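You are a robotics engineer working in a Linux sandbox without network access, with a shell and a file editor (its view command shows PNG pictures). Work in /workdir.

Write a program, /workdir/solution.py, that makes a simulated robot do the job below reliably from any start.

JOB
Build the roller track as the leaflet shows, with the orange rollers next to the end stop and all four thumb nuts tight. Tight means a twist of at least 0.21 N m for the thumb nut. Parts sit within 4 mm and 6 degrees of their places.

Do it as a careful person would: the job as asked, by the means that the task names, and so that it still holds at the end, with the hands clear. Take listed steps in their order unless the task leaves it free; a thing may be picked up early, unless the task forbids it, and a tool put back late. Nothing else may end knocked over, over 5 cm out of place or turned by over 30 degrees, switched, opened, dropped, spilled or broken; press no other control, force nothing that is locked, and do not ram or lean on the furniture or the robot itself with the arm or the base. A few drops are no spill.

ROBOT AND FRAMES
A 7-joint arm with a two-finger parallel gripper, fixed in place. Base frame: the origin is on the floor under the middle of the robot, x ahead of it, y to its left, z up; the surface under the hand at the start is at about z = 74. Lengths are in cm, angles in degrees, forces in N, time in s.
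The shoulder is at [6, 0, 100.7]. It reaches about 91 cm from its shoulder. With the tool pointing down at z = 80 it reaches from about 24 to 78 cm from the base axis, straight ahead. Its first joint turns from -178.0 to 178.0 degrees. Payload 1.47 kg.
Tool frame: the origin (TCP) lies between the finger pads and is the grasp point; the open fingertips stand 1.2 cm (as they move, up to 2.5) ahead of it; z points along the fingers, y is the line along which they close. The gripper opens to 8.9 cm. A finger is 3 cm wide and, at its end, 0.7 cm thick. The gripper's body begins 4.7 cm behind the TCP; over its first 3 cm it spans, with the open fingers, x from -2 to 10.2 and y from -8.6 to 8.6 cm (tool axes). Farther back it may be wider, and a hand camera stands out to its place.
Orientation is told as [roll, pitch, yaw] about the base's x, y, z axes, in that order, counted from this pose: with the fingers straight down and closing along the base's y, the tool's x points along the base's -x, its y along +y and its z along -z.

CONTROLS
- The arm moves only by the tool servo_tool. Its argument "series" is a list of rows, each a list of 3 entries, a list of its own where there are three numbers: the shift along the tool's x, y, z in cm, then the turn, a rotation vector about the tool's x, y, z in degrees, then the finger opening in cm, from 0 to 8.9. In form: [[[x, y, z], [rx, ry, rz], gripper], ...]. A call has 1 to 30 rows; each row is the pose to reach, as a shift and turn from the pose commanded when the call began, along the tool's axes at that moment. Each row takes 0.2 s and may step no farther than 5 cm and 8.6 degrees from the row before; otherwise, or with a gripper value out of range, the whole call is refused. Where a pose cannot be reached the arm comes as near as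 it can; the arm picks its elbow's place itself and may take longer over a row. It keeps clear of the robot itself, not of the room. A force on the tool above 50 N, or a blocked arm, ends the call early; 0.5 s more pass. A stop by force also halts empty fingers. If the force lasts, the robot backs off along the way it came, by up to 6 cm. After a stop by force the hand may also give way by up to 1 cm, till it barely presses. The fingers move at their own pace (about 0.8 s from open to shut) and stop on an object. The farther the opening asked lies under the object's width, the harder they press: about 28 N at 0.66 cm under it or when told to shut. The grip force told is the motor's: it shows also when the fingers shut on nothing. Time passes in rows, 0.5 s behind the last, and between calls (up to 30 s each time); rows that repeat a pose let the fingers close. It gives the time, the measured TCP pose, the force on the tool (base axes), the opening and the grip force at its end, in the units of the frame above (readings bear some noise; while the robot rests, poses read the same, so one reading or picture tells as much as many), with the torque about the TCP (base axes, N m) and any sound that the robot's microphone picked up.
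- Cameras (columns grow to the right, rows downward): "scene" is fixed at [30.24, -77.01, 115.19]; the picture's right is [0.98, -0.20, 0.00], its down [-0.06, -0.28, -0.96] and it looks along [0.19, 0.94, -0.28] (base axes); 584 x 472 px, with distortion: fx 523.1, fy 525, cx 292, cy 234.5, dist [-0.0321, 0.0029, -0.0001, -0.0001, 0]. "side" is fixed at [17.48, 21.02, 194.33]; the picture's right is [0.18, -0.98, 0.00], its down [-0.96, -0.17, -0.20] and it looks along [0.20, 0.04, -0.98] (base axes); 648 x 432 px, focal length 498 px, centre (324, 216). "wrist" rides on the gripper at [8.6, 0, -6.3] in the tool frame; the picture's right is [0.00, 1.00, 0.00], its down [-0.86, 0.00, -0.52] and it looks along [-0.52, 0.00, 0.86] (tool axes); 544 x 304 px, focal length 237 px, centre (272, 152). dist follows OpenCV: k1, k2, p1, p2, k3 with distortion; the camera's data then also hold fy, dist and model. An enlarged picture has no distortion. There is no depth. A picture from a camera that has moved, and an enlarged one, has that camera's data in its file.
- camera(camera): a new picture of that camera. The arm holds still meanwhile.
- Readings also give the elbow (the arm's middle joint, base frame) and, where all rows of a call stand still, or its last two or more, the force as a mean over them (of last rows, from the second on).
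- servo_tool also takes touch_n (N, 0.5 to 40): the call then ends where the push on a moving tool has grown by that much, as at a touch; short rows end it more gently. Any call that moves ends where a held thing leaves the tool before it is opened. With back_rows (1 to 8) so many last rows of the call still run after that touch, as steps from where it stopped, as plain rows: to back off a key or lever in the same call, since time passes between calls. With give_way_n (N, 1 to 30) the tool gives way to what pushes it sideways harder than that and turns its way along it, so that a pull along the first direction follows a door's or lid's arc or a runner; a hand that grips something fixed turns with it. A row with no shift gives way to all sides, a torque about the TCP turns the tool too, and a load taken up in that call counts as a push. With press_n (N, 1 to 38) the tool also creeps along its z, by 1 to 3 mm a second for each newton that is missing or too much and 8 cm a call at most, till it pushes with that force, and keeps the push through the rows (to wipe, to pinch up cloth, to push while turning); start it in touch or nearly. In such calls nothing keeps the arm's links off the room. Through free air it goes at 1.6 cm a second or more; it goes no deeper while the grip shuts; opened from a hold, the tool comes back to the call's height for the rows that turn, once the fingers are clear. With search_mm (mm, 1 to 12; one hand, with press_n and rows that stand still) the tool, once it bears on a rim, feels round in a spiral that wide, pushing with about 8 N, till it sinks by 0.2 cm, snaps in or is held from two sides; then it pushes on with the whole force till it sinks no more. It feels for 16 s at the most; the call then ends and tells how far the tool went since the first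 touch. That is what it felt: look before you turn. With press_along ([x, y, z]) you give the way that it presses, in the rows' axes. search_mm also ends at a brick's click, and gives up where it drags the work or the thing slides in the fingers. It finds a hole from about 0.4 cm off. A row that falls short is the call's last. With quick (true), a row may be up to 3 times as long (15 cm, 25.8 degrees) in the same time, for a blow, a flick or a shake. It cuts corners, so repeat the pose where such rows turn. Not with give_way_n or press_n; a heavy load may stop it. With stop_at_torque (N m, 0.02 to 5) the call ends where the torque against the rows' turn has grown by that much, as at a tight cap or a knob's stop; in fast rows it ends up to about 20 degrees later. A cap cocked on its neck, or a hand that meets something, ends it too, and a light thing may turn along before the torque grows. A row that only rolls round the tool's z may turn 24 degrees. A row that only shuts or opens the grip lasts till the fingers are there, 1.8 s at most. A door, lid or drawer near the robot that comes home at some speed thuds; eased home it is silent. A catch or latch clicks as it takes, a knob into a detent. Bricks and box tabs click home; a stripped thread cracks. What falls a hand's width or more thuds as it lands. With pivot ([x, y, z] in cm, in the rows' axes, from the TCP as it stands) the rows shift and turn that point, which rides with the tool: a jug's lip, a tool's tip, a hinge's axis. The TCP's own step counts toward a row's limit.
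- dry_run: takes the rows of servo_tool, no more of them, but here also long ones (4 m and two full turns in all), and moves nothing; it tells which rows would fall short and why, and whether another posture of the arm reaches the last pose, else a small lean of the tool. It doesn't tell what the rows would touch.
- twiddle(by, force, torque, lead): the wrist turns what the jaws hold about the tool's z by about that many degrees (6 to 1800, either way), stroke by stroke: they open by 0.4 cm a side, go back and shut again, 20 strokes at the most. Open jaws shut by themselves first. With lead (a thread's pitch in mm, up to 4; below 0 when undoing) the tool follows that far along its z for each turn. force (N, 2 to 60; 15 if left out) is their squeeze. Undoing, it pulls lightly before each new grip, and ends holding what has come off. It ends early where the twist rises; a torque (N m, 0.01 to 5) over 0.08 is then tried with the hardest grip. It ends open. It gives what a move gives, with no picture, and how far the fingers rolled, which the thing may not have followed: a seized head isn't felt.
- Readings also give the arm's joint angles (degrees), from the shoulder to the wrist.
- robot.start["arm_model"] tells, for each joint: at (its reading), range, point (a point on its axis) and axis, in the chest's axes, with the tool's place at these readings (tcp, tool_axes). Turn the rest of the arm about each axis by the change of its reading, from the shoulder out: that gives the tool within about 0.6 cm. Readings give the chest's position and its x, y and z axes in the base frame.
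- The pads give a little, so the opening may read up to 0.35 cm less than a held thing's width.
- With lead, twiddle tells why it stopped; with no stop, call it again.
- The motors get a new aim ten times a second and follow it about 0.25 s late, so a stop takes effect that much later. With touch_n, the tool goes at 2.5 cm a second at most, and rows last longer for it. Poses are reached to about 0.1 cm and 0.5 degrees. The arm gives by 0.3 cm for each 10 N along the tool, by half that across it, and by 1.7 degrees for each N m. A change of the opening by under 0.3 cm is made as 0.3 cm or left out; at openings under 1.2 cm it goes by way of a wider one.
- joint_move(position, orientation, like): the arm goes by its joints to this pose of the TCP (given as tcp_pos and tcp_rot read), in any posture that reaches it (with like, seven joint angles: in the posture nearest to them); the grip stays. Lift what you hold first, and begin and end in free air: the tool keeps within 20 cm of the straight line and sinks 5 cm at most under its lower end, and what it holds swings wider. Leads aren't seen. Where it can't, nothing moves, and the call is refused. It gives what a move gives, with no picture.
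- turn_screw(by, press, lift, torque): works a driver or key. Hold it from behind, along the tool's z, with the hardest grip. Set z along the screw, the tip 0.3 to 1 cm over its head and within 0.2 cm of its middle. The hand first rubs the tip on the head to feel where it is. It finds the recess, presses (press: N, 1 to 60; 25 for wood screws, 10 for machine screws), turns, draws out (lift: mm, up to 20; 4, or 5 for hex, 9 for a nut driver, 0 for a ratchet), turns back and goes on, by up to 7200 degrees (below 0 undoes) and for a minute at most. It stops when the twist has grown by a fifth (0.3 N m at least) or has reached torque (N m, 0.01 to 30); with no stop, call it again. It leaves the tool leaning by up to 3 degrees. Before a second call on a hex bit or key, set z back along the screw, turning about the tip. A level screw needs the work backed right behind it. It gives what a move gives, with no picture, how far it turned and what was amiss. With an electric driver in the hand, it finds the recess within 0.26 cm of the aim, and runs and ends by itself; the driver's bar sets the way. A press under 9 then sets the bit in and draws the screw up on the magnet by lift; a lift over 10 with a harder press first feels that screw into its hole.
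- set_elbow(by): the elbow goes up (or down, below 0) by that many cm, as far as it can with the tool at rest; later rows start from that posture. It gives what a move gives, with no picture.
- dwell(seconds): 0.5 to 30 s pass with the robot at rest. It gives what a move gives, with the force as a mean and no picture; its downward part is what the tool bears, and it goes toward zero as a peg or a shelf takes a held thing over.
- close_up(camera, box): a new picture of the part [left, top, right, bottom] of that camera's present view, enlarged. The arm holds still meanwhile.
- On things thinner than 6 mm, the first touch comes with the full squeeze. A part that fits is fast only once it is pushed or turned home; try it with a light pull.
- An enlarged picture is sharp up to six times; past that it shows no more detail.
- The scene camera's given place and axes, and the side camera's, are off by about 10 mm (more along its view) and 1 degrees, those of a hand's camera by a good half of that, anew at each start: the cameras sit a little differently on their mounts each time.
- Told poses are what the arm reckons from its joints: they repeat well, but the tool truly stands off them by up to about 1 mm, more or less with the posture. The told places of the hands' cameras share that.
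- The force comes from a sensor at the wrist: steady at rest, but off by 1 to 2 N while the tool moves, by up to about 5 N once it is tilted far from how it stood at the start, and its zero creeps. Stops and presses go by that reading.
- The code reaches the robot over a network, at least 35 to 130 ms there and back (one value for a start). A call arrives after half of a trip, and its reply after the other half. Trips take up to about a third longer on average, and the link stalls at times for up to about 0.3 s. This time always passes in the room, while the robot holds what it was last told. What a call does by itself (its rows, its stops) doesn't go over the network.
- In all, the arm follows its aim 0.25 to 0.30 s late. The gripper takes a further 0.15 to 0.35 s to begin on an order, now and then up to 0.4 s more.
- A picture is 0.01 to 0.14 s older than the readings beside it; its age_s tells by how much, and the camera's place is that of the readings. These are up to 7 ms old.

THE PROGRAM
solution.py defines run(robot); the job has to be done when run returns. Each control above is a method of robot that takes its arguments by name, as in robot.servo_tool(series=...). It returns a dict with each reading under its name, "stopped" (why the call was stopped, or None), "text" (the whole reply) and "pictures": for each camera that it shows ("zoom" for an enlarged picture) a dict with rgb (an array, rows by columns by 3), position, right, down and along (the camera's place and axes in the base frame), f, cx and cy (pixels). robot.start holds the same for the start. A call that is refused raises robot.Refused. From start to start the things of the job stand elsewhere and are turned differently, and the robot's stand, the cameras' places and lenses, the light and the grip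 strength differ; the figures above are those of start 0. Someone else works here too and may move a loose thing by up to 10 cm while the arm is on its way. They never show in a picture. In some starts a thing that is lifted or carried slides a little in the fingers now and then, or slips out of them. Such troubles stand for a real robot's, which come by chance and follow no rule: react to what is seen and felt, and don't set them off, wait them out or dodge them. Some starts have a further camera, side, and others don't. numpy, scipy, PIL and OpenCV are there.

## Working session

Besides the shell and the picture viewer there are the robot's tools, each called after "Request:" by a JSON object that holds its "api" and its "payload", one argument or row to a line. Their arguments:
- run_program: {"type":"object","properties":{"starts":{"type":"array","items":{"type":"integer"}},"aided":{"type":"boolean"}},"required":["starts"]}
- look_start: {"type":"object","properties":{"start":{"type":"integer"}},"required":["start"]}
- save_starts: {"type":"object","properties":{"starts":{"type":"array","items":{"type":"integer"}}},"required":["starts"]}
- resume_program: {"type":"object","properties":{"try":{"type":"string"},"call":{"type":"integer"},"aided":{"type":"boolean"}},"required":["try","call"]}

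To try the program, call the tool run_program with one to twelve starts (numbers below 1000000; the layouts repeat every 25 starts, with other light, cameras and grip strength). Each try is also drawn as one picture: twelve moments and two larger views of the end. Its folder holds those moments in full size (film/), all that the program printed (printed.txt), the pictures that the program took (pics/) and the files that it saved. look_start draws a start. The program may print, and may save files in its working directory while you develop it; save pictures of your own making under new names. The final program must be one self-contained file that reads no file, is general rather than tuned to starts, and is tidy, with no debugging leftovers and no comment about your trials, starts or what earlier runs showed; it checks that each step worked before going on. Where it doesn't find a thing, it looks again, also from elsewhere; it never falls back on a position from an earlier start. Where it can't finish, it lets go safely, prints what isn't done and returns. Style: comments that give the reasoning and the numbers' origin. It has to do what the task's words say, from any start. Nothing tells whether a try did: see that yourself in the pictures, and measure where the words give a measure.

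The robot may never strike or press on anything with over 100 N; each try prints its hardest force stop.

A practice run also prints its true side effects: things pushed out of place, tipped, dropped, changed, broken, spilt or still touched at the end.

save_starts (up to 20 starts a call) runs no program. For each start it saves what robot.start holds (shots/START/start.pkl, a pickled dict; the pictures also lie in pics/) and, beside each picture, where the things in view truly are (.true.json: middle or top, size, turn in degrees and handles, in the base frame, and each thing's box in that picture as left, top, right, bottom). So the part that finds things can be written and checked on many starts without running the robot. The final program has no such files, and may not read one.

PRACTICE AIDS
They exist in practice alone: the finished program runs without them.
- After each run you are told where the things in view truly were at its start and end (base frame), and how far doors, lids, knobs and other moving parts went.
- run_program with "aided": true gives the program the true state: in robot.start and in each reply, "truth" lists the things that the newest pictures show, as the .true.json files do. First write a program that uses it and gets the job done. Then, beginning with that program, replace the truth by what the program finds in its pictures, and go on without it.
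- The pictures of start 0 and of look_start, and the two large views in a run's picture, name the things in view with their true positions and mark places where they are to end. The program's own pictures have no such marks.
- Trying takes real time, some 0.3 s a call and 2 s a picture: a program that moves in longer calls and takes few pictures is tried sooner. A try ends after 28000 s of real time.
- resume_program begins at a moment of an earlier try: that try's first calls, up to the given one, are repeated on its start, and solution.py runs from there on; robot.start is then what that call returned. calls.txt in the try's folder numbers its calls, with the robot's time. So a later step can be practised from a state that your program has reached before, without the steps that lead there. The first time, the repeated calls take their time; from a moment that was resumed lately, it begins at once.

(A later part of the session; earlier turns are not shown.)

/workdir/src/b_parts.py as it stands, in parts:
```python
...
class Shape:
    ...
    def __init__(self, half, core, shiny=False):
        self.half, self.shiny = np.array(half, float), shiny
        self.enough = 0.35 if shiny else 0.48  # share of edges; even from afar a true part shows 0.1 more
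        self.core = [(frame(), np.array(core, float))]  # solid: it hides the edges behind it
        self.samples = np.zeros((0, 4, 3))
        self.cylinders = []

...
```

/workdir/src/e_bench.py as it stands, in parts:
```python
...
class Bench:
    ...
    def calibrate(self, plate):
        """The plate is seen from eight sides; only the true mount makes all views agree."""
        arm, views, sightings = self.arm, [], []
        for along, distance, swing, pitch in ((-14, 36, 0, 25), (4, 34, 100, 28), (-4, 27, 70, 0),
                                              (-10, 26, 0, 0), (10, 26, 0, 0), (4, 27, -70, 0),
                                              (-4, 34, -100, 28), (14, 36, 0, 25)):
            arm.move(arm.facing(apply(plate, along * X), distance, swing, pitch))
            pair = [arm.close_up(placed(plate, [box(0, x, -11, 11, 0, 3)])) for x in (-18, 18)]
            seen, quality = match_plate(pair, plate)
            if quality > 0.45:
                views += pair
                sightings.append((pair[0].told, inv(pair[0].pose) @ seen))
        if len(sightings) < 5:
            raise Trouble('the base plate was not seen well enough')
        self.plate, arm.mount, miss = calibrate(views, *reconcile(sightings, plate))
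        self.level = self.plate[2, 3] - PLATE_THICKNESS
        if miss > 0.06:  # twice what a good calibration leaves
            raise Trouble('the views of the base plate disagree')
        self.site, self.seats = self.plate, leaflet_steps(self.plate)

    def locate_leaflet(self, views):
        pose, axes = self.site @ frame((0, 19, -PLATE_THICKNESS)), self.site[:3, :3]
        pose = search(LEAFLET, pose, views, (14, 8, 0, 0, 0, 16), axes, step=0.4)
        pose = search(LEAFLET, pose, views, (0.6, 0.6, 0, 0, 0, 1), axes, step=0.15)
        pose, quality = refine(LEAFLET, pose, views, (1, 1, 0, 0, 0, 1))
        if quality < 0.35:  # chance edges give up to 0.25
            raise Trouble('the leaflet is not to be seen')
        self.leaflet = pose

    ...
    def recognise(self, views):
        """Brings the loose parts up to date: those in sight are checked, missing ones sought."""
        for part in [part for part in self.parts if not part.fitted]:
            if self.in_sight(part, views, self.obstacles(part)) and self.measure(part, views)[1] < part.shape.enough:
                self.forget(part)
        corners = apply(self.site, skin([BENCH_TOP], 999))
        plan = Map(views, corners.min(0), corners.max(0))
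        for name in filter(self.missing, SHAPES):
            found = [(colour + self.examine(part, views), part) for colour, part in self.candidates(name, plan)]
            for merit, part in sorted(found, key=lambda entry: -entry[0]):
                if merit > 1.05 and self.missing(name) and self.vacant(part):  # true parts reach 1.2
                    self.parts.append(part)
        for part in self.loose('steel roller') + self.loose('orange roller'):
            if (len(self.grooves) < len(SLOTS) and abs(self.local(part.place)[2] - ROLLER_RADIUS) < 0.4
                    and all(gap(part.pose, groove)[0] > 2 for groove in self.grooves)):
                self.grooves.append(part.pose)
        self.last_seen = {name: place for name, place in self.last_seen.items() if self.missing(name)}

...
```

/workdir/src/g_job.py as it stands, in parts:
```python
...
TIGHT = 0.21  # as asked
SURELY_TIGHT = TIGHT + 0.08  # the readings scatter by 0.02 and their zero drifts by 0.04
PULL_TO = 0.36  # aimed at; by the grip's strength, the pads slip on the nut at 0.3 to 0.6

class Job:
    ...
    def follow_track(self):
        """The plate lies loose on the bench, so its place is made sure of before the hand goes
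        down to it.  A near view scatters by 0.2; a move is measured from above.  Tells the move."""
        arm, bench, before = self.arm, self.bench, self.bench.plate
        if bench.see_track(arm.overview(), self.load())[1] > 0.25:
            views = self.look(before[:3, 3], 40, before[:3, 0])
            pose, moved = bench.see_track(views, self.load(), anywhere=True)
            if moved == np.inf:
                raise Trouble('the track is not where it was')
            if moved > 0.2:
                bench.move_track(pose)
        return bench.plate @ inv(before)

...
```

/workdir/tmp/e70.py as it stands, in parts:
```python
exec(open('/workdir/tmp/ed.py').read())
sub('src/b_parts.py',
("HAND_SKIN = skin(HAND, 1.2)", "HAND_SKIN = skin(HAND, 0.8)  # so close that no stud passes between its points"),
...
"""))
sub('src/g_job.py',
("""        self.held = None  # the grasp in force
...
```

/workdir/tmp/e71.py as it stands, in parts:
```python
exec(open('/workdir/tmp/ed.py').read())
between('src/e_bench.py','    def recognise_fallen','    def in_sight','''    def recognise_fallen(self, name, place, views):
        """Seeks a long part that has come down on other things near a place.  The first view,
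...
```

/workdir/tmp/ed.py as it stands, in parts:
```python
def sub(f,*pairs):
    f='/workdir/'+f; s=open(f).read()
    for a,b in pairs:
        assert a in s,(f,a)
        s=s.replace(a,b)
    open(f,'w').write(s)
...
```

```bash
cd /workdir && cat tmp/o1 tmp/o2; cat /tmp/bash_jobs.1000/1497de2144bc/stderr
```

```text
046_start83/fallen_163 steel roller [([-4.7, -0.4, 2.5], 100)] -> (array([-4.53, -0.39,  2.57]), 10, 'askew') [0.64, 0.43, 0.41] 64s
046_start83/fallen_235 steel roller [([-3.1, 0.0, 4.0], 90)] -> (array([-3.03, -0.04,  4.06]), 1, 'askew') [0.69, 0.44, 0.43] 63s
046_start83/fallen_330 steel roller [([-2.3, -0.1, 4.0], 90), ([23.3, -14.6, 0.6], 90)] -> (array([-2.14, -0.16,  4.09]), 0, 'askew') [0.64, 0.48, 0.47] 64s
046_start83/fallen_405 steel roller [([5.1, 0.0, 1.4], 90)] -> (array([5.13, 0.05, 1.43]), 0, 'askew') [0.62, 0.48, 0.47] 66s
046_start83/fallen_445 steel roller [([5.1, 0.0, 1.4], 90)] -> (array([ 5.18, -0.01,  1.36]), 0, 'askew') [0.7, 0.49, 0.47] 66s
046_start83/fallen_485 steel roller [([5.1, 0.0, 1.4], 90)] -> (array([5.18, 0.02, 1.4 ]), 0, 'askew') [0.68, 0.48, 0.45] 69s
046_start83/fallen_527 steel roller [([5.1, 0.0, 1.4], 90)] -> (array([ 5.19, -0.01,  1.38]), 0, 'askew') [0.68, 0.5, 0.45] 65s
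046_start83/fallen_566 steel roller [([5.1, 0.0, 1.4], 90)] -> (array([5.16, 0.02, 1.42]), 1, 'askew') [0.68, 0.47, 0.45] 61s
045_start100/fallen_140 rail [([-2.4, 0.3, 1.8], 0)] -> (array([-2.35,  0.23,  1.76]), 1, 'level') [0.94, 0.31] 73s
045_start100/fallen_222 rail [([-47.7, 7.1, 1.0], 0)] -> (array([-47.64,   7.11,   0.94]), 0, 'level') [0.84, 0.76, 0.62] 114s
045_start101/fallen_119 rail [([-27.2, -3.5, 0.2], 90)] -> (array([-27.25,  -3.51,   0.21]), 90, 'level') [0.83, 0.25] 135s
045_start101/fallen_235 rail [([26.2, -20.0, 2.7], 6)] -> (array([ 26.18, -20.06,   2.67]), 6, 'askew') [0.95, 0.87, 0.56] 113s
046_start85/fallen_179 steel roller [([32.9, -9.9, 1.6], 90)] -> (array([32.98, -9.92,  1.73]), 2, 'level') [0.72, 0.41, 0.39] 61s
046_start85/fallen_269 steel roller [([18.4, 2.3, 1.2], 95)] -> (array([18.4 ,  2.26,  1.19]), 5, 'askew') [0.75, 0.44, 0.41] 56s
046_start85/fallen_345 orange roller [([10.3, -1.7, 3.3], 106)] -> (array([10.24, -1.66,  3.5 ]), 16, 'askew') [0.64, 0.44, 0.43] 59s
046_start85/fallen_421 orange roller [([26.2, -1.4, 1.3], 84)] -> (array([26.17, -1.45,  1.46]), 6, 'askew') [0.74, 0.42, 0.41] 69s
```

```bash
cd /workdir && cat > tmp/e72.py <<'E'
exec(open('/workdir/tmp/ed.py').read())
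sub('src/b_parts.py',("  # share of edges; even from afar a true part shows 0.1 more","  # share of its edges to be found; bright steel shows fewer"))
sub('src/e_bench.py',("  # true parts reach 1.2","  # colour and edges must both agree"),
("  # twice what a good calibration leaves","  # a pixel in these views"),
("  # chance edges give up to 0.25","  # more than the wood's grain gives by chance"))
sub('src/g_job.py',("  # the readings scatter by 0.02 and their zero drifts by 0.04","  # a margin for the sensor's noise (0.02) and its creeping zero (0.04)"),
("  # aimed at; by the grip's strength, the pads slip on the nut at 0.3 to 0.6","  # well over that, and about all that the pads' friction can pass on to a nut"),
("A near view scatters by 0.2; a move is measured from above.","A near view is good to 0.2; a move is measured from above."))
E
python3 tmp/e72.py && ./mk.sh x0 && awk 'length>122{print FILENAME": "FNR": "length}' src/*.py; cp -r src tmp/src_047
```

```text
src/e_bench.py: 180: 125
src/f_plan.py: 193: 131
src/g_job.py: 29: 123
src/g_job.py: 96: 133
src/g_job.py: 438: 132
```

Request:
{"api": "run_program", "payload": {
  "starts": [125,126,127,128,129,130,131,132,133,134,135,136],
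  "aided": true
}}

```text
start 125: the program ran to its end; ended at 1974 s after 883 calls; force stops 0; side effects: none; picture: runs/047_start125/film.png
truly, at the start (base frame, cm): slotted side rail middle [22.8, 70.9, 75.8], turned 40.0 degrees; guide bar middle [25.1, 54.0, 74.8], turned 46.0 degrees; slotted side rail middle [26.9, 48.7, 75.8], turned 47.0 degrees; guide bar middle [22.5, 60.8, 74.8], turned 44.0 degrees; steel roller middle [69.9, -10.3, 76.2], turned 0.0 degrees; steel roller middle [74.0, -0.3, 76.2], turned 0.0 degrees; steel roller middle [76.1, 4.6, 76.2], turned 0.0 degrees; steel roller middle [80.2, 14.6, 76.2], turned 0.0 degrees; brake roller middle [71.9, -5.3, 76.2], turned 0.0 degrees; brake roller middle [78.1, 9.6, 76.2], turned 0.0 degrees; spacer sleeve middle [20.8, 28.8, 75.5], turned -58.0 degrees; spacer sleeve middle [37.2, 15.3, 75.5], turned -129.0 degrees; spacer sleeve middle [34.8, 25.6, 75.5], turned 39.0 degrees; spacer sleeve middle [54.3, 6.1, 75.5], turned -62.0 degrees; end stop middle [47.7, 7.7, 77.1], turned -44.0 degrees; thumb nut middle [20.0, 34.0, 74.8], turned 136.0 degrees
truly, at the end (base frame, cm): slotted side rail middle [45.3, 25.5, 76.6], turned -45.0 degrees; guide bar middle [57.4, 37.5, 82.2], turned -45.0 degrees; slotted side rail middle [57.4, 37.5, 76.6], turned -45.0 degrees; guide bar middle [45.3, 25.5, 82.2], turned -45.0 degrees; steel roller middle [43.3, 39.6, 77.5], turned -45.0 degrees; steel roller middle [46.5, 36.3, 77.5], turned -45.0 degrees; steel roller middle [49.8, 33.1, 77.5], turned -45.0 degrees; steel roller middle [52.9, 29.8, 77.5], turned -45.0 degrees; brake roller middle [56.2, 26.6, 77.5], turned -45.0 degrees; brake roller middle [59.6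, 23.4, 77.5], turned -45.0 degrees; spacer sleeve middle [46.7, 48.1, 79.9], turned -71.0 degrees; spacer sleeve middle [68.0, 26.9, 79.9], turned -99.0 degrees; spacer sleeve middle [34.7, 36.0, 79.9], turned 38.0 degrees; spacer sleeve middle [55.9, 14.9, 79.9], turned -35.0 degrees; end stop middle [62.0, 20.9, 77.9], turned -45.0 degrees; thumb nut middle [67.9, 26.9, 83.8], turned -17.0 degrees
[883] The track is built; its nuts bear 0.54, 0.41, 0.45, 0.44 N m.

start 126: the program ran to its end; ended at 675 s after 287 calls; force stops 0; side effects: none; picture: runs/047_start126/film.png
truly, at the start (base frame, cm): slotted side rail middle [62.5, 18.5, 75.8], turned 0.0 degrees; guide bar middle [60.8, 31.6, 74.8], turned 0.0 degrees; slotted side rail middle [59.9, 23.7, 75.8], turned 6.0 degrees; guide bar middle [60.3, 36.6, 74.8], turned 1.0 degrees; steel roller middle [54.6, -42.2, 76.2], turned 0.0 degrees; steel roller middle [65.4, -42.1, 76.2], turned 0.0 degrees; steel roller middle [70.8, -42.0, 76.2], turned 0.0 degrees; steel roller middle [81.6, -41.9, 76.2], turned 0.0 degrees; brake roller middle [60.0, -42.1, 76.2], turned 0.0 degrees; brake roller middle [76.2, -42.0, 76.2], turned 0.0 degrees; spacer sleeve middle [51.7, -5.8, 75.5], turned -60.0 degrees; spacer sleeve middle [54.1, 10.8, 75.5], turned 81.0 degrees; spacer sleeve middle [48.5, -16.9, 75.5], turned -112.0 degrees; spacer sleeve middle [52.0, -27.8, 75.5], turned -49.0 degrees; end stop middle [49.8, -11.7, 77.1], turned -97.0 degrees; thumb nut middle [46.5, 11.3, 74.8], turned -57.0 degrees
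truly, at the end (base frame, cm): slotted side rail middle [60.0, -4.0, 76.6], turned -90.0 degrees; guide bar middle [60.8, 31.6, 74.8], turned 0.0 degrees; slotted side rail middle [77.1, -4.0, 76.6], turned -90.0 degrees; guide bar middle [60.3, 36.6, 74.8], turned 1.0 degrees; steel roller middle [68.7, 7.6, 77.5], turned -90.0 degrees; steel roller middle [68.7, 3.0, 77.5], turned -90.0 degrees; steel roller middle [68.7, -1.7, 77.5], turned -90.0 degrees; steel roller middle [57.6, -42.7, 76.2], turned 177.0 degrees; brake roller middle [54.8, -42.2, 76.2], turned 19.0 degrees; brake roller middle [65.6, -42.7, 76.2], turned 177.0 degrees; spacer sleeve middle [51.7, -5.8, 75.5], turned -60.0 degrees; spacer sleeve middle [54.1, 10.8, 75.5], turned 81.0 degrees; spacer sleeve middle [48.5, -16.9, 75.5], turned -112.0 degrees; spacer sleeve middle [52.0, -27.8, 75.5], turned -49.0 degrees; end stop middle [49.8, -11.7, 77.1], turned -97.0 degrees; thumb nut middle [46.5, 11.3, 74.8], turned -57.0 degrees
[193] Trouble: stopped in row 23: the held thing left the tool; the commanded pose is now the measured one
FALLEN none cpu60 [(array([ 38.73, -10.97,   1.39]), 177.0, 90)]
[248] Trouble: the steel roller cannot be gripped as its place needs
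[257] Trouble: the steel roller cannot be gripped as its place needs
[266] Trouble: the steel roller cannot be gripped as its place needs
[275] Trouble: the steel roller cannot be gripped as its place needs
[284] Trouble: the steel roller cannot be gripped as its place needs
[284] Stopped: six tries at one step have failed
[287] Not done: fit steel roller, fit orange roller, fit orange roller, fit end stop, fit sleeve, fit sleeve, fit sleeve, fit sleeve, fit bar, fit bar, fit nut, fit nut, fit nut, fit nut

start 127: the program ran to its end; ended at 2208 s after 1000 calls; force stops 0; side effects: none; picture: runs/047_start127/film.png
truly, at the start (base frame, cm): slotted side rail middle [63.1, 14.5, 75.8], turned 179.0 degrees; guide bar middle [62.5, 25.2, 74.8], turned 0.0 degrees; slotted side rail middle [63.3, 19.2, 75.8], turned 0.0 degrees; guide bar middle [58.5, 38.4, 74.8], turned 146.0 degrees; steel roller middle [49.4, -44.7, 76.2], turned 0.0 degrees; steel roller middle [60.2, -45.5, 76.2], turned 0.0 degrees; steel roller middle [65.6, -45.8, 76.2], turned 0.0 degrees; steel roller middle [76.4, -46.5, 76.2], turned 0.0 degrees; brake roller middle [54.8, -45.1, 76.2], turned 0.0 degrees; brake roller middle [71.0, -46.2, 76.2], turned 0.0 degrees; spacer sleeve middle [50.9, 7.5, 75.5], turned -76.0 degrees; spacer sleeve middle [42.7, -10.1, 75.5], turned 160.0 degrees; spacer sleeve middle [51.3, -26.2, 75.5], turned 17.0 degrees; spacer sleeve middle [54.9, -8.9, 75.5], turned 0.0 degrees; end stop middle [50.0, -31.8, 77.1], turned -91.0 degrees; thumb nut middle [53.4, -1.2, 74.8], turned -147.0 degrees
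truly, at the end (base frame, cm): slotted side rail middle [77.1, -9.0, 76.6], turned 90.0 degrees; guide bar middle [77.1, -9.0, 82.2], turned 90.0 degrees; slotted side rail middle [60.1, -9.0, 76.6], turned -90.0 degrees; guide bar middle [60.1, -9.0, 82.2], turned 90.0 degrees; steel roller middle [68.7, 2.5, 77.5], turned -90.0 degrees; steel roller middle [68.6, -2.1, 77.5], turned -90.0 degrees; steel roller middle [68.6, -6.7, 77.5], turned -90.0 degrees; steel roller middle [68.7, -11.3, 77.5], turned -90.0 degrees; brake roller middle [68.5, -15.9, 77.5], turned -90.0 degrees; brake roller middle [68.7, -20.6, 77.5], turned -90.0 degrees; spacer sleeve middle [77.0, -24.0, 79.9], turned -151.0 degrees; spacer sleeve middle [77.0, 5.9, 79.9], turned 129.0 degrees; spacer sleeve middle [60.0, -24.0, 79.9], turned 33.0 degrees; spacer sleeve middle [60.1, 6.0, 79.9], turned 19.0 degrees; end stop middle [68.6, -24.1, 77.9], turned -90.0 degrees; thumb nut middle [60.0, 6.0, 83.8], turned 140.0 degrees
[370] Trouble: the bar is no longer where it was
[414] Trouble: stopped in row 8: the held thing left the tool; the commanded pose is now the measured one
FALLEN none cpu9 [(array([-51.74,  -7.19,  -0.  ]), 146.0, 180)]
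[1000] The track is built; its nuts bear 0.51, 0.44, 0.38, 0.37 N m.

start 128: the program ran to its end; ended at 1081 s after 623 calls; force stops 0; side effects: none; picture: runs/047_start128/film.png
truly, at the start (base frame, cm): slotted side rail middle [71.1, 29.6, 75.8], turned -1.0 degrees; guide bar middle [64.0, 40.4, 74.8], turned 0.0 degrees; slotted side rail middle [75.8, 34.8, 75.8], turned -179.0 degrees; guide bar middle [68.4, 51.9, 74.8], turned 28.0 degrees; steel roller middle [57.0, -33.1, 76.2], turned 0.0 degrees; steel roller middle [67.7, -31.7, 76.2], turned 0.0 degrees; steel roller middle [73.0, -30.9, 76.2], turned 0.0 degrees; steel roller middle [83.7, -29.5, 76.2], turned 0.0 degrees; brake roller middle [62.3, -32.4, 76.2], turned 0.0 degrees; brake roller middle [78.4, -30.2, 76.2], turned 0.0 degrees; spacer sleeve middle [48.1, -3.0, 75.5], turned -176.0 degrees; spacer sleeve middle [61.7, -15.5, 75.5], turned 156.0 degrees; spacer sleeve middle [59.9, 23.7, 75.5], turned 38.0 degrees; spacer sleeve middle [68.4, -14.5, 75.5], turned -103.0 degrees; end stop middle [55.3, -11.1, 77.1], turned 11.0 degrees; thumb nut middle [51.8, 23.2, 74.8], turned 15.0 degrees
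truly, at the end (base frame, cm): slotted side rail middle [82.1, 6.0, 76.6], turned 90.0 degrees; guide bar middle [82.0, 6.0, 82.2], turned 90.0 degrees; slotted side rail middle [65.0, 6.0, 76.6], turned -90.0 degrees; guide bar middle [68.5, 51.9, 74.8], turned 27.0 degrees; steel roller middle [73.4, 17.5, 77.5], turned -90.0 degrees; steel roller middle [73.5, 12.9, 77.5], turned -90.0 degrees; steel roller middle [73.4, 8.3, 77.5], turned -90.0 degrees; steel roller middle [73.5, 3.7, 77.5], turned -90.0 degrees; brake roller middle [73.4, -0.9, 77.5], turned -90.0 degrees; brake roller middle [73.3, -5.5, 77.5], turned -90.0 degrees; spacer sleeve middle [82.0, 21.0, 79.9], turned -146.0 degrees; spacer sleeve middle [82.0, -9.0, 79.9], turned 141.0 degrees; spacer sleeve middle [65.1, 21.0, 79.9], turned 38.0 degrees; spacer sleeve middle [65.0, -9.0, 79.9], turned -40.0 degrees; end stop middle [73.4, -9.0, 77.9], turned 90.0 degrees; thumb nut middle [51.8, 23.2, 74.8], turned 15.0 degrees
[392] Trouble: stopped in row 4: the held thing left the tool; the commanded pose is now the measured one
[439] Trouble: the arm fell short
[481] Trouble: the arm fell short
[524] Trouble: the arm fell short
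[573] Trouble: the arm fell short
[620] Trouble: the arm fell short
[620] Stopped: six tries at one step have failed
[623] Not done: fit bar, fit nut, fit nut, fit nut, fit nut

start 129: the program ran to its end; ended at 2123 s after 951 calls; force stops 0; side effects: none; picture: runs/047_start129/film.png
truly, at the start (base frame, cm): slotted side rail middle [60.7, 8.6, 75.8], turned 6.0 degrees; guide bar middle [62.6, 19.9, 74.8], turned 1.0 degrees; slotted side rail middle [70.5, 15.5, 75.8], turned 0.0 degrees; guide bar middle [63.8, 26.2, 74.8], turned -7.0 degrees; steel roller middle [49.4, -53.4, 76.2], turned 0.0 degrees; steel roller middle [60.0, -51.9, 76.2], turned 0.0 degrees; steel roller middle [65.4, -51.1, 76.2], turned 0.0 degrees; steel roller middle [76.1, -49.6, 76.2], turned 0.0 degrees; brake roller middle [54.7, -52.7, 76.2], turned 0.0 degrees; brake roller middle [70.7, -50.4, 76.2], turned 0.0 degrees; spacer sleeve middle [48.3, -10.6, 75.5], turned 86.0 degrees; spacer sleeve middle [42.4, -2.8, 75.5], turned 151.0 degrees; spacer sleeve middle [54.7, -3.2, 75.5], turned -63.0 degrees; spacer sleeve middle [53.0, -33.5, 75.5], turned 9.0 degrees; end stop middle [49.9, -27.1, 77.1], turned 75.0 degrees; thumb nut middle [47.9, 1.1, 74.8], turned 143.0 degrees
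truly, at the end (base frame, cm): slotted side rail middle [76.9, -14.0, 76.6], turned 90.0 degrees; guide bar middle [76.9, -14.0, 82.2], turned 90.0 degrees; slotted side rail middle [59.9, -14.1, 76.6], turned -90.0 degrees; guide bar middle [59.9, -14.1, 82.2], turned -90.0 degrees; steel roller middle [68.4, -2.6, 77.5], turned -90.0 degrees; steel roller middle [68.5, -7.2, 77.5], turned -90.0 degrees; steel roller middle [68.5, -11.8, 77.5], turned 90.0 degrees; steel roller middle [68.5, -16.3, 77.5], turned -90.0 degrees; brake roller middle [68.3, -20.9, 77.5], turned -90.0 degrees; brake roller middle [68.3, -25.6, 77.5], turned -90.0 degrees; spacer sleeve middle [77.0, -29.1, 79.9], turned 158.0 degrees; spacer sleeve middle [77.0, 0.9, 79.9], turned -150.0 degrees; spacer sleeve middle [60.0, 1.0, 79.9], turned -64.0 degrees; spacer sleeve middle [60.0, -29.1, 79.9], turned 24.0 degrees; end stop middle [68.5, -29.1, 77.9], turned 90.0 degrees; thumb nut middle [77.0, 1.0, 83.8], turned 28.0 degrees
[182] Trouble: stopped in row 22: the held thing left the tool; the commanded pose is now the measured one
FALLEN steel roller [ 3.22 -0.35  3.8 ] [  -1.85   -1.19 -114.17] TRUE[ 0.06 -0.01  0.  ] yaw-116.0 tilt92 cpu54
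[334] Trouble: the sleeve is no longer where it was
[951] The track is built; its nuts bear 0.49, 0.50, 0.49, 0.45 N m.

start 130: the program ran to its end; ended at 2081 s after 898 calls; force stops 0; side effects: none; picture: runs/047_start130/film.png
truly, at the start (base frame, cm): slotted side rail middle [63.0, 14.7, 75.8], turned 178.0 degrees; guide bar middle [62.5, 40.1, 74.8], turned 172.0 degrees; slotted side rail middle [55.8, 20.2, 75.8], turned 1.0 degrees; guide bar middle [72.6, 29.0, 74.8], turned 0.0 degrees; steel roller middle [51.3, -37.6, 76.2], turned 0.0 degrees; steel roller middle [62.0, -39.0, 76.2], turned 0.0 degrees; steel roller middle [67.4, -39.7, 76.2], turned 0.0 degrees; steel roller middle [78.1, -41.1, 76.2], turned 0.0 degrees; brake roller middle [56.7, -38.3, 76.2], turned 0.0 degrees; brake roller middle [72.8, -40.4, 76.2], turned 0.0 degrees; spacer sleeve middle [51.4, 32.5, 75.5], turned 109.0 degrees; spacer sleeve middle [48.9, 8.5, 75.5], turned -20.0 degrees; spacer sleeve middle [42.7, -38.5, 75.5], turned 176.0 degrees; spacer sleeve middle [40.6, -19.0, 75.5], turned 94.0 degrees; end stop middle [45.5, -23.5, 77.1], turned 0.0 degrees; thumb nut middle [42.2, 9.6, 74.8], turned -162.0 degrees
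truly, at the end (base frame, cm): slotted side rail middle [55.0, -9.0, 76.6], turned 90.0 degrees; guide bar middle [71.9, -9.0, 82.2], turned 90.0 degrees; slotted side rail middle [71.9, -9.0, 76.6], turned -90.0 degrees; guide bar middle [54.9, -8.9, 82.2], turned -90.0 degrees; steel roller middle [63.5, 2.5, 77.5], turned -90.0 degrees; steel roller middle [63.4, -2.1, 77.5], turned -90.0 degrees; steel roller middle [63.5, -6.7, 77.5], turned -90.0 degrees; steel roller middle [63.5, -11.3, 77.5], turned -90.0 degrees; brake roller middle [63.4, -15.9, 77.5], turned -90.0 degrees; brake roller middle [63.3, -20.5, 77.5], turned -90.0 degrees; spacer sleeve middle [54.9, -23.9, 79.9], turned 63.0 degrees; spacer sleeve middle [72.0, -24.0, 79.9], turned -50.0 degrees; spacer sleeve middle [54.9, 6.0, 79.9], turned -139.0 degrees; spacer sleeve middle [72.0, 6.1, 79.9], turned 124.0 degrees; end stop middle [63.4, -24.0, 77.9], turned 90.0 degrees; thumb nut middle [71.9, 6.0, 83.8], turned -130.0 degrees
[286] Trouble: the sleeve is no longer where it was
[898] The track is built; its nuts bear 0.37, 0.39, 0.48, 0.42 N m.

start 131: the program ran to its end; ended at 482 s after 319 calls; force stops 0; side effects: none; picture: runs/047_start131/film.png
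truly, at the start (base frame, cm): slotted side rail middle [59.5, 25.6, 75.8], turned -4.0 degrees; guide bar middle [63.2, 36.2, 74.8], turned 3.0 degrees; slotted side rail middle [69.6, 48.4, 75.8], turned -172.0 degrees; guide bar middle [63.9, 41.8, 74.8], turned 1.0 degrees; steel roller middle [54.5, -41.6, 76.2], turned 0.0 degrees; steel roller middle [64.3, -37.0, 76.2], turned 0.0 degrees; steel roller middle [69.2, -34.7, 76.2], turned 0.0 degrees; steel roller middle [79.0, -30.2, 76.2], turned 0.0 degrees; brake roller middle [59.4, -39.3, 76.2], turned 0.0 degrees; brake roller middle [74.1, -32.5, 76.2], turned 0.0 degrees; spacer sleeve middle [45.4, -7.0, 75.5], turned 116.0 degrees; spacer sleeve middle [59.8, 30.8, 75.5], turned 27.0 degrees; spacer sleeve middle [55.0, 19.2, 75.5], turned -170.0 degrees; spacer sleeve middle [53.0, 0.0, 75.5], turned -4.0 degrees; end stop middle [52.2, -15.0, 77.1], turned -22.0 degrees; thumb nut middle [50.6, 17.1, 74.8], turned -97.0 degrees
truly, at the end (base frame, cm): slotted side rail middle [77.0, 1.0, 76.6], turned 90.0 degrees; guide bar middle [63.2, 36.2, 74.8], turned 3.0 degrees; slotted side rail middle [69.5, 48.4, 75.8], turned -172.0 degrees; guide bar middle [63.9, 41.8, 74.8], turned 1.0 degrees; steel roller middle [54.5, -41.6, 76.2], turned 0.0 degrees; steel roller middle [64.3, -37.0, 76.2], turned 0.0 degrees; steel roller middle [69.2, -34.7, 76.2], turned 0.0 degrees; steel roller middle [79.0, -30.2, 76.2], turned 0.0 degrees; brake roller middle [59.4, -39.3, 76.2], turned 0.0 degrees; brake roller middle [74.1, -32.5, 76.2], turned 0.0 degrees; spacer sleeve middle [45.4, -7.0, 75.5], turned 116.0 degrees; spacer sleeve middle [59.8, 30.8, 75.5], turned 27.0 degrees; spacer sleeve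 middle [55.0, 19.2, 75.5], turned -170.0 degrees; spacer sleeve middle [53.0, 0.0, 75.5], turned -4.0 degrees; end stop middle [52.2, -15.0, 77.1], turned -22.0 degrees; thumb nut middle [50.6, 17.1, 74.8], turned -97.0 degrees
[96] Trouble: stopped in row 5: the held thing left the tool; the commanded pose is now the measured one
[140] Trouble: the arm fell short
[186] Trouble: the arm fell short
[228] Trouble: the arm fell short
[271] Trouble: the arm fell short
[316] Trouble: the arm fell short
[316] Stopped: six tries at one step have failed
[319] Not done: fit rail, fit steel roller, fit steel roller, fit steel roller, fit steel roller, fit orange roller, fit orange roller, fit end stop, fit sleeve, fit sleeve, fit sleeve, fit sleeve, fit bar, fit bar, fit nut, fit nut, fit nut, fit nut

start 132: the program ran to its end; ended at 2191 s after 965 calls; force stops 0; side effects: none; picture: runs/047_start132/film.png
truly, at the start (base frame, cm): slotted side rail middle [18.0, 66.9, 75.8], turned 48.0 degrees; guide bar middle [25.6, 51.6, 74.8], turned 38.0 degrees; slotted side rail middle [27.2, 43.2, 75.8], turned 47.0 degrees; guide bar middle [25.7, 62.9, 74.8], turned 45.0 degrees; steel roller middle [67.8, -11.0, 76.2], turned 0.0 degrees; steel roller middle [72.7, -1.4, 76.2], turned 0.0 degrees; steel roller middle [75.2, 3.4, 76.2], turned 0.0 degrees; steel roller middle [80.2, 13.0, 76.2], turned 0.0 degrees; brake roller middle [70.3, -6.2, 76.2], turned 0.0 degrees; brake roller middle [77.7, 8.2, 76.2], turned 0.0 degrees; spacer sleeve middle [45.5, 14.6, 75.5], turned -28.0 degrees; spacer sleeve middle [29.5, 28.9, 75.5], turned -52.0 degrees; spacer sleeve middle [40.4, 21.6, 75.5], turned -167.0 degrees; spacer sleeve middle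 [64.0, 14.5, 75.5], turned -33.0 degrees; end stop middle [50.8, 5.0, 77.1], turned 63.0 degrees; thumb nut middle [28.7, 35.1, 74.8], turned -144.0 degrees
truly, at the end (base frame, cm): slotted side rail middle [45.1, 25.5, 76.6], turned -45.0 degrees; guide bar middle [57.2, 37.5, 82.2], turned -45.0 degrees; slotted side rail middle [57.2, 37.5, 76.6], turned -45.0 degrees; guide bar middle [45.2, 25.5, 82.2], turned -45.0 degrees; steel roller middle [43.1, 39.8, 77.5], turned -45.0 degrees; steel roller middle [46.4, 36.6, 77.5], turned -45.0 degrees; steel roller middle [49.6, 33.3, 77.5], turned -45.0 degrees; steel roller middle [52.8, 30.0, 77.5], turned -45.0 degrees; brake roller middle [56.1, 26.6, 77.5], turned -45.0 degrees; brake roller middle [59.3, 23.4, 77.5], turned -45.0 degrees; spacer sleeve middle [34.6, 36.1, 79.9], turned -14.0 degrees; spacer sleeve middle [46.7, 48.0, 79.9], turned -33.0 degrees; spacer sleeve middle [67.8, 26.8, 79.9], turned -174.0 degrees; spacer sleeve middle [55.9, 14.9, 79.9], turned 8.0 degrees; end stop middle [61.9, 20.9, 77.9], turned 135.0 degrees; thumb nut middle [55.8, 14.8, 83.8], turned 2.0 degrees
[407] Trouble: stopped in row 6: the held thing left the tool; the commanded pose is now the measured one
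FALLEN none cpu8 [(array([-39.88,   4.09,  -0.04]), 44.0, 0)]
[965] The track is built; its nuts bear 0.48, 0.39, 0.44, 0.36 N m.

start 133: the program ran to its end; ended at 2008 s after 900 calls; force stops 0; side effects: none; picture: runs/047_start133/film.png
truly, at the start (base frame, cm): slotted side rail middle [58.9, 24.7, 75.8], turned 178.0 degrees; guide bar middle [64.2, 35.4, 74.8], turned 1.0 degrees; slotted side rail middle [68.5, 29.6, 75.8], turned 2.0 degrees; guide bar middle [57.9, 40.7, 74.8], turned 1.0 degrees; steel roller middle [53.2, -33.7, 76.2], turned 180.0 degrees; steel roller middle [63.8, -35.7, 76.2], turned 180.0 degrees; steel roller middle [69.1, -36.7, 76.2], turned 180.0 degrees; steel roller middle [79.7, -38.7, 76.2], turned 180.0 degrees; brake roller middle [58.5, -34.7, 76.2], turned 180.0 degrees; brake roller middle [74.4, -37.7, 76.2], turned 180.0 degrees; spacer sleeve middle [47.3, 46.3, 75.5], turned 41.0 degrees; spacer sleeve middle [49.6, -2.7, 75.5], turned 48.0 degrees; spacer sleeve middle [45.2, -11.2, 75.5], turned 55.0 degrees; spacer sleeve middle [55.3, -20.1, 75.5], turned -76.0 degrees; end stop middle [41.1, -26.4, 77.1], turned 147.0 degrees; thumb nut middle [39.8, 19.1, 74.8], turned -79.0 degrees
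truly, at the end (base frame, cm): slotted side rail middle [72.1, 1.0, 76.6], turned -90.0 degrees; guide bar middle [72.0, 1.0, 82.2], turned 90.0 degrees; slotted side rail middle [55.1, 1.0, 76.6], turned 90.0 degrees; guide bar middle [55.1, 1.0, 82.2], turned 90.0 degrees; steel roller middle [63.7, 12.5, 77.5], turned -90.0 degrees; steel roller middle [63.7, 7.9, 77.5], turned -90.0 degrees; steel roller middle [63.6, 3.3, 77.5], turned -90.0 degrees; steel roller middle [63.6, -1.3, 77.5], turned -90.0 degrees; brake roller middle [63.5, -5.9, 77.5], turned -90.0 degrees; brake roller middle [63.5, -10.6, 77.5], turned -90.0 degrees; spacer sleeve middle [55.0, -14.0, 79.9], turned -19.0 degrees; spacer sleeve middle [72.0, -14.0, 79.9], turned 33.0 degrees; spacer sleeve middle [72.0, 15.9, 79.9], turned 70.0 degrees; spacer sleeve middle [55.0, 16.0, 79.9], turned -2.0 degrees; end stop middle [63.6, -14.1, 77.9], turned -90.0 degrees; thumb nut middle [55.0, 16.0, 83.8], turned -63.0 degrees
[368] Trouble: the bar is no longer where it was
[900] The track is built; its nuts bear 0.38, 0.55, 0.43, 0.38 N m.

start 134: the program ran to its end; ended at 2093 s after 969 calls; force stops 0; side effects: none; picture: runs/047_start134/film.png
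truly, at the start (base frame, cm): slotted side rail middle [60.7, 12.1, 75.8], turned 1.0 degrees; guide bar middle [65.2, 43.5, 74.8], turned 13.0 degrees; slotted side rail middle [62.7, 19.7, 75.8], turned 0.0 degrees; guide bar middle [54.8, 32.7, 74.8], turned -179.0 degrees; steel roller middle [47.3, -43.0, 76.2], turned 0.0 degrees; steel roller middle [58.1, -42.5, 76.2], turned 0.0 degrees; steel roller middle [63.4, -42.2, 76.2], turned 0.0 degrees; steel roller middle [74.2, -41.6, 76.2], turned 0.0 degrees; brake roller middle [52.7, -42.7, 76.2], turned 0.0 degrees; brake roller middle [68.8, -41.9, 76.2], turned 0.0 degrees; spacer sleeve middle [46.1, -10.7, 75.5], turned -143.0 degrees; spacer sleeve middle [74.1, 26.5, 75.5], turned -170.0 degrees; spacer sleeve middle [58.1, -29.8, 75.5], turned 133.0 degrees; spacer sleeve middle [40.7, -6.0, 75.5], turned -50.0 degrees; end stop middle [43.8, -21.1, 77.1], turned -174.0 degrees; thumb nut middle [40.7, 13.3, 74.8], turned 167.0 degrees
truly, at the end (base frame, cm): slotted side rail middle [72.1, -9.0, 76.6], turned -90.0 degrees; guide bar middle [55.0, -9.0, 82.2], turned -90.0 degrees; slotted side rail middle [55.0, -9.0, 76.6], turned -90.0 degrees; guide bar middle [72.1, -9.1, 82.2], turned 90.0 degrees; steel roller middle [63.7, 2.5, 77.5], turned -90.0 degrees; steel roller middle [63.7, -2.1, 77.5], turned -90.0 degrees; steel roller middle [63.7, -6.7, 77.5], turned -90.0 degrees; steel roller middle [63.6, -11.3, 77.5], turned -90.0 degrees; brake roller middle [63.6, -15.9, 77.5], turned -90.0 degrees; brake roller middle [63.5, -20.5, 77.5], turned -90.0 degrees; spacer sleeve middle [72.0, -24.0, 79.9], turned -136.0 degrees; spacer sleeve middle [55.0, -24.0, 79.9], turned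 175.0 degrees; spacer sleeve middle [55.0, 6.0, 79.9], turned -156.0 degrees; spacer sleeve middle [72.0, 6.0, 79.9], turned -49.0 degrees; end stop middle [63.6, -24.0, 77.9], turned -90.0 degrees; thumb nut middle [72.0, -24.0, 83.8], turned 32.0 degrees
[273] Trouble: the sleeve is not in the fingers
[969] The track is built; its nuts bear 0.35, 0.41, 0.37, 0.43 N m.

start 135: the program ran to its end; ended at 2027 s after 927 calls; force stops 0; side effects: none; picture: runs/047_start135/film.png
truly, at the start (base frame, cm): slotted side rail middle [56.8, 26.7, 75.8], turned 1.0 degrees; guide bar middle [52.5, 40.2, 74.8], turned 0.0 degrees; slotted side rail middle [56.9, 33.9, 75.8], turned -7.0 degrees; guide bar middle [49.1, 54.6, 74.8], turned 39.0 degrees; steel roller middle [37.0, -30.4, 76.2], turned 0.0 degrees; steel roller middle [47.8, -29.2, 76.2], turned 0.0 degrees; steel roller middle [53.1, -28.6, 76.2], turned 0.0 degrees; steel roller middle [63.9, -27.4, 76.2], turned 0.0 degrees; brake roller middle [42.4, -29.8, 76.2], turned 0.0 degrees; brake roller middle [58.5, -28.0, 76.2], turned 0.0 degrees; spacer sleeve middle [40.6, 9.4, 75.5], turned -91.0 degrees; spacer sleeve middle [34.6, 7.1, 75.5], turned -53.0 degrees; spacer sleeve middle [52.8, -15.5, 75.5], turned 125.0 degrees; spacer sleeve middle [40.6, 4.3, 75.5], turned 139.0 degrees; end stop middle [42.4, -10.2, 77.1], turned -154.0 degrees; thumb nut middle [35.7, 27.5, 74.8], turned 156.0 degrees
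truly, at the end (base frame, cm): slotted side rail middle [67.0, 6.0, 76.6], turned 90.0 degrees; guide bar middle [67.0, 5.9, 82.2], turned 90.0 degrees; slotted side rail middle [50.0, 6.0, 76.6], turned 90.0 degrees; guide bar middle [50.0, 6.1, 82.2], turned 90.0 degrees; steel roller middle [58.5, 17.6, 77.5], turned -90.0 degrees; steel roller middle [58.6, 13.0, 77.5], turned -90.0 degrees; steel roller middle [58.5, 8.4, 77.5], turned -90.0 degrees; steel roller middle [58.6, 3.7, 77.5], turned -90.0 degrees; brake roller middle [58.6, -0.9, 77.5], turned -90.0 degrees; brake roller middle [58.5, -5.5, 77.5], turned -90.0 degrees; spacer sleeve middle [50.0, 21.0, 79.9], turned -80.0 degrees; spacer sleeve middle [67.0, 21.0, 79.9], turned -53.0 degrees; spacer sleeve middle [49.9, -9.0, 79.9], turned 172.0 degrees; spacer sleeve middle [67.0, -9.0, 79.9], turned 124.0 degrees; end stop middle [58.5, -9.0, 77.9], turned -90.0 degrees; thumb nut middle [49.9, -9.0, 83.8], turned -17.0 degrees
[927] The track is built; its nuts bear 0.36, 0.35, 0.37, 0.40 N m.

start 136: the program ran to its end; ended at 2171 s after 977 calls; force stops 0; side effects: none; picture: runs/047_start136/film.png
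truly, at the start (base frame, cm): slotted side rail middle [55.1, 8.0, 75.8], turned -3.0 degrees; guide bar middle [51.8, 20.1, 74.8], turned 0.0 degrees; slotted side rail middle [59.5, 14.6, 75.8], turned 6.0 degrees; guide bar middle [61.8, 29.7, 74.8], turned 173.0 degrees; steel roller middle [45.3, -45.3, 76.2], turned 0.0 degrees; steel roller middle [55.6, -48.7, 76.2], turned 0.0 degrees; steel roller middle [60.7, -50.3, 76.2], turned 0.0 degrees; steel roller middle [71.0, -53.7, 76.2], turned 0.0 degrees; brake roller middle [50.4, -47.0, 76.2], turned 0.0 degrees; brake roller middle [65.8, -52.0, 76.2], turned 0.0 degrees; spacer sleeve middle [36.4, -19.9, 75.5], turned 122.0 degrees; spacer sleeve middle [37.6, -14.7, 75.5], turned -85.0 degrees; spacer sleeve middle [60.3, -34.7, 75.5], turned 44.0 degrees; spacer sleeve middle [33.7, -38.1, 75.5], turned 56.0 degrees; end stop middle [37.3, -31.9, 77.1], turned -86.0 degrees; thumb nut middle [42.8, -2.2, 74.8], turned 21.0 degrees
truly, at the end (base frame, cm): slotted side rail middle [67.0, -14.0, 76.6], turned -90.0 degrees; guide bar middle [67.0, -14.0, 82.2], turned -90.0 degrees; slotted side rail middle [50.0, -14.0, 76.6], turned -90.0 degrees; guide bar middle [50.0, -14.0, 82.2], turned 90.0 degrees; steel roller middle [58.4, -2.5, 77.5], turned -90.0 degrees; steel roller middle [58.5, -7.1, 77.5], turned -90.0 degrees; steel roller middle [58.5, -11.7, 77.5], turned -90.0 degrees; steel roller middle [58.5, -16.3, 77.5], turned -90.0 degrees; brake roller middle [58.6, -20.9, 77.5], turned -90.0 degrees; brake roller middle [58.5, -25.6, 77.5], turned -90.0 degrees; spacer sleeve middle [67.0, -29.0, 79.9], turned 144.0 degrees; spacer sleeve middle [67.0, 1.0, 79.9], turned -66.0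 degrees; spacer sleeve middle [50.0, -29.0, 79.9], turned 90.0 degrees; spacer sleeve middle [49.9, 1.0, 79.9], turned 111.0 degrees; end stop middle [58.5, -29.0, 77.9], turned -90.0 degrees; thumb nut middle [67.0, 1.0, 83.8], turned 9.0 degrees
[977] The track is built; its nuts bear 0.35, 0.31, 0.31, 0.43 N m.
```

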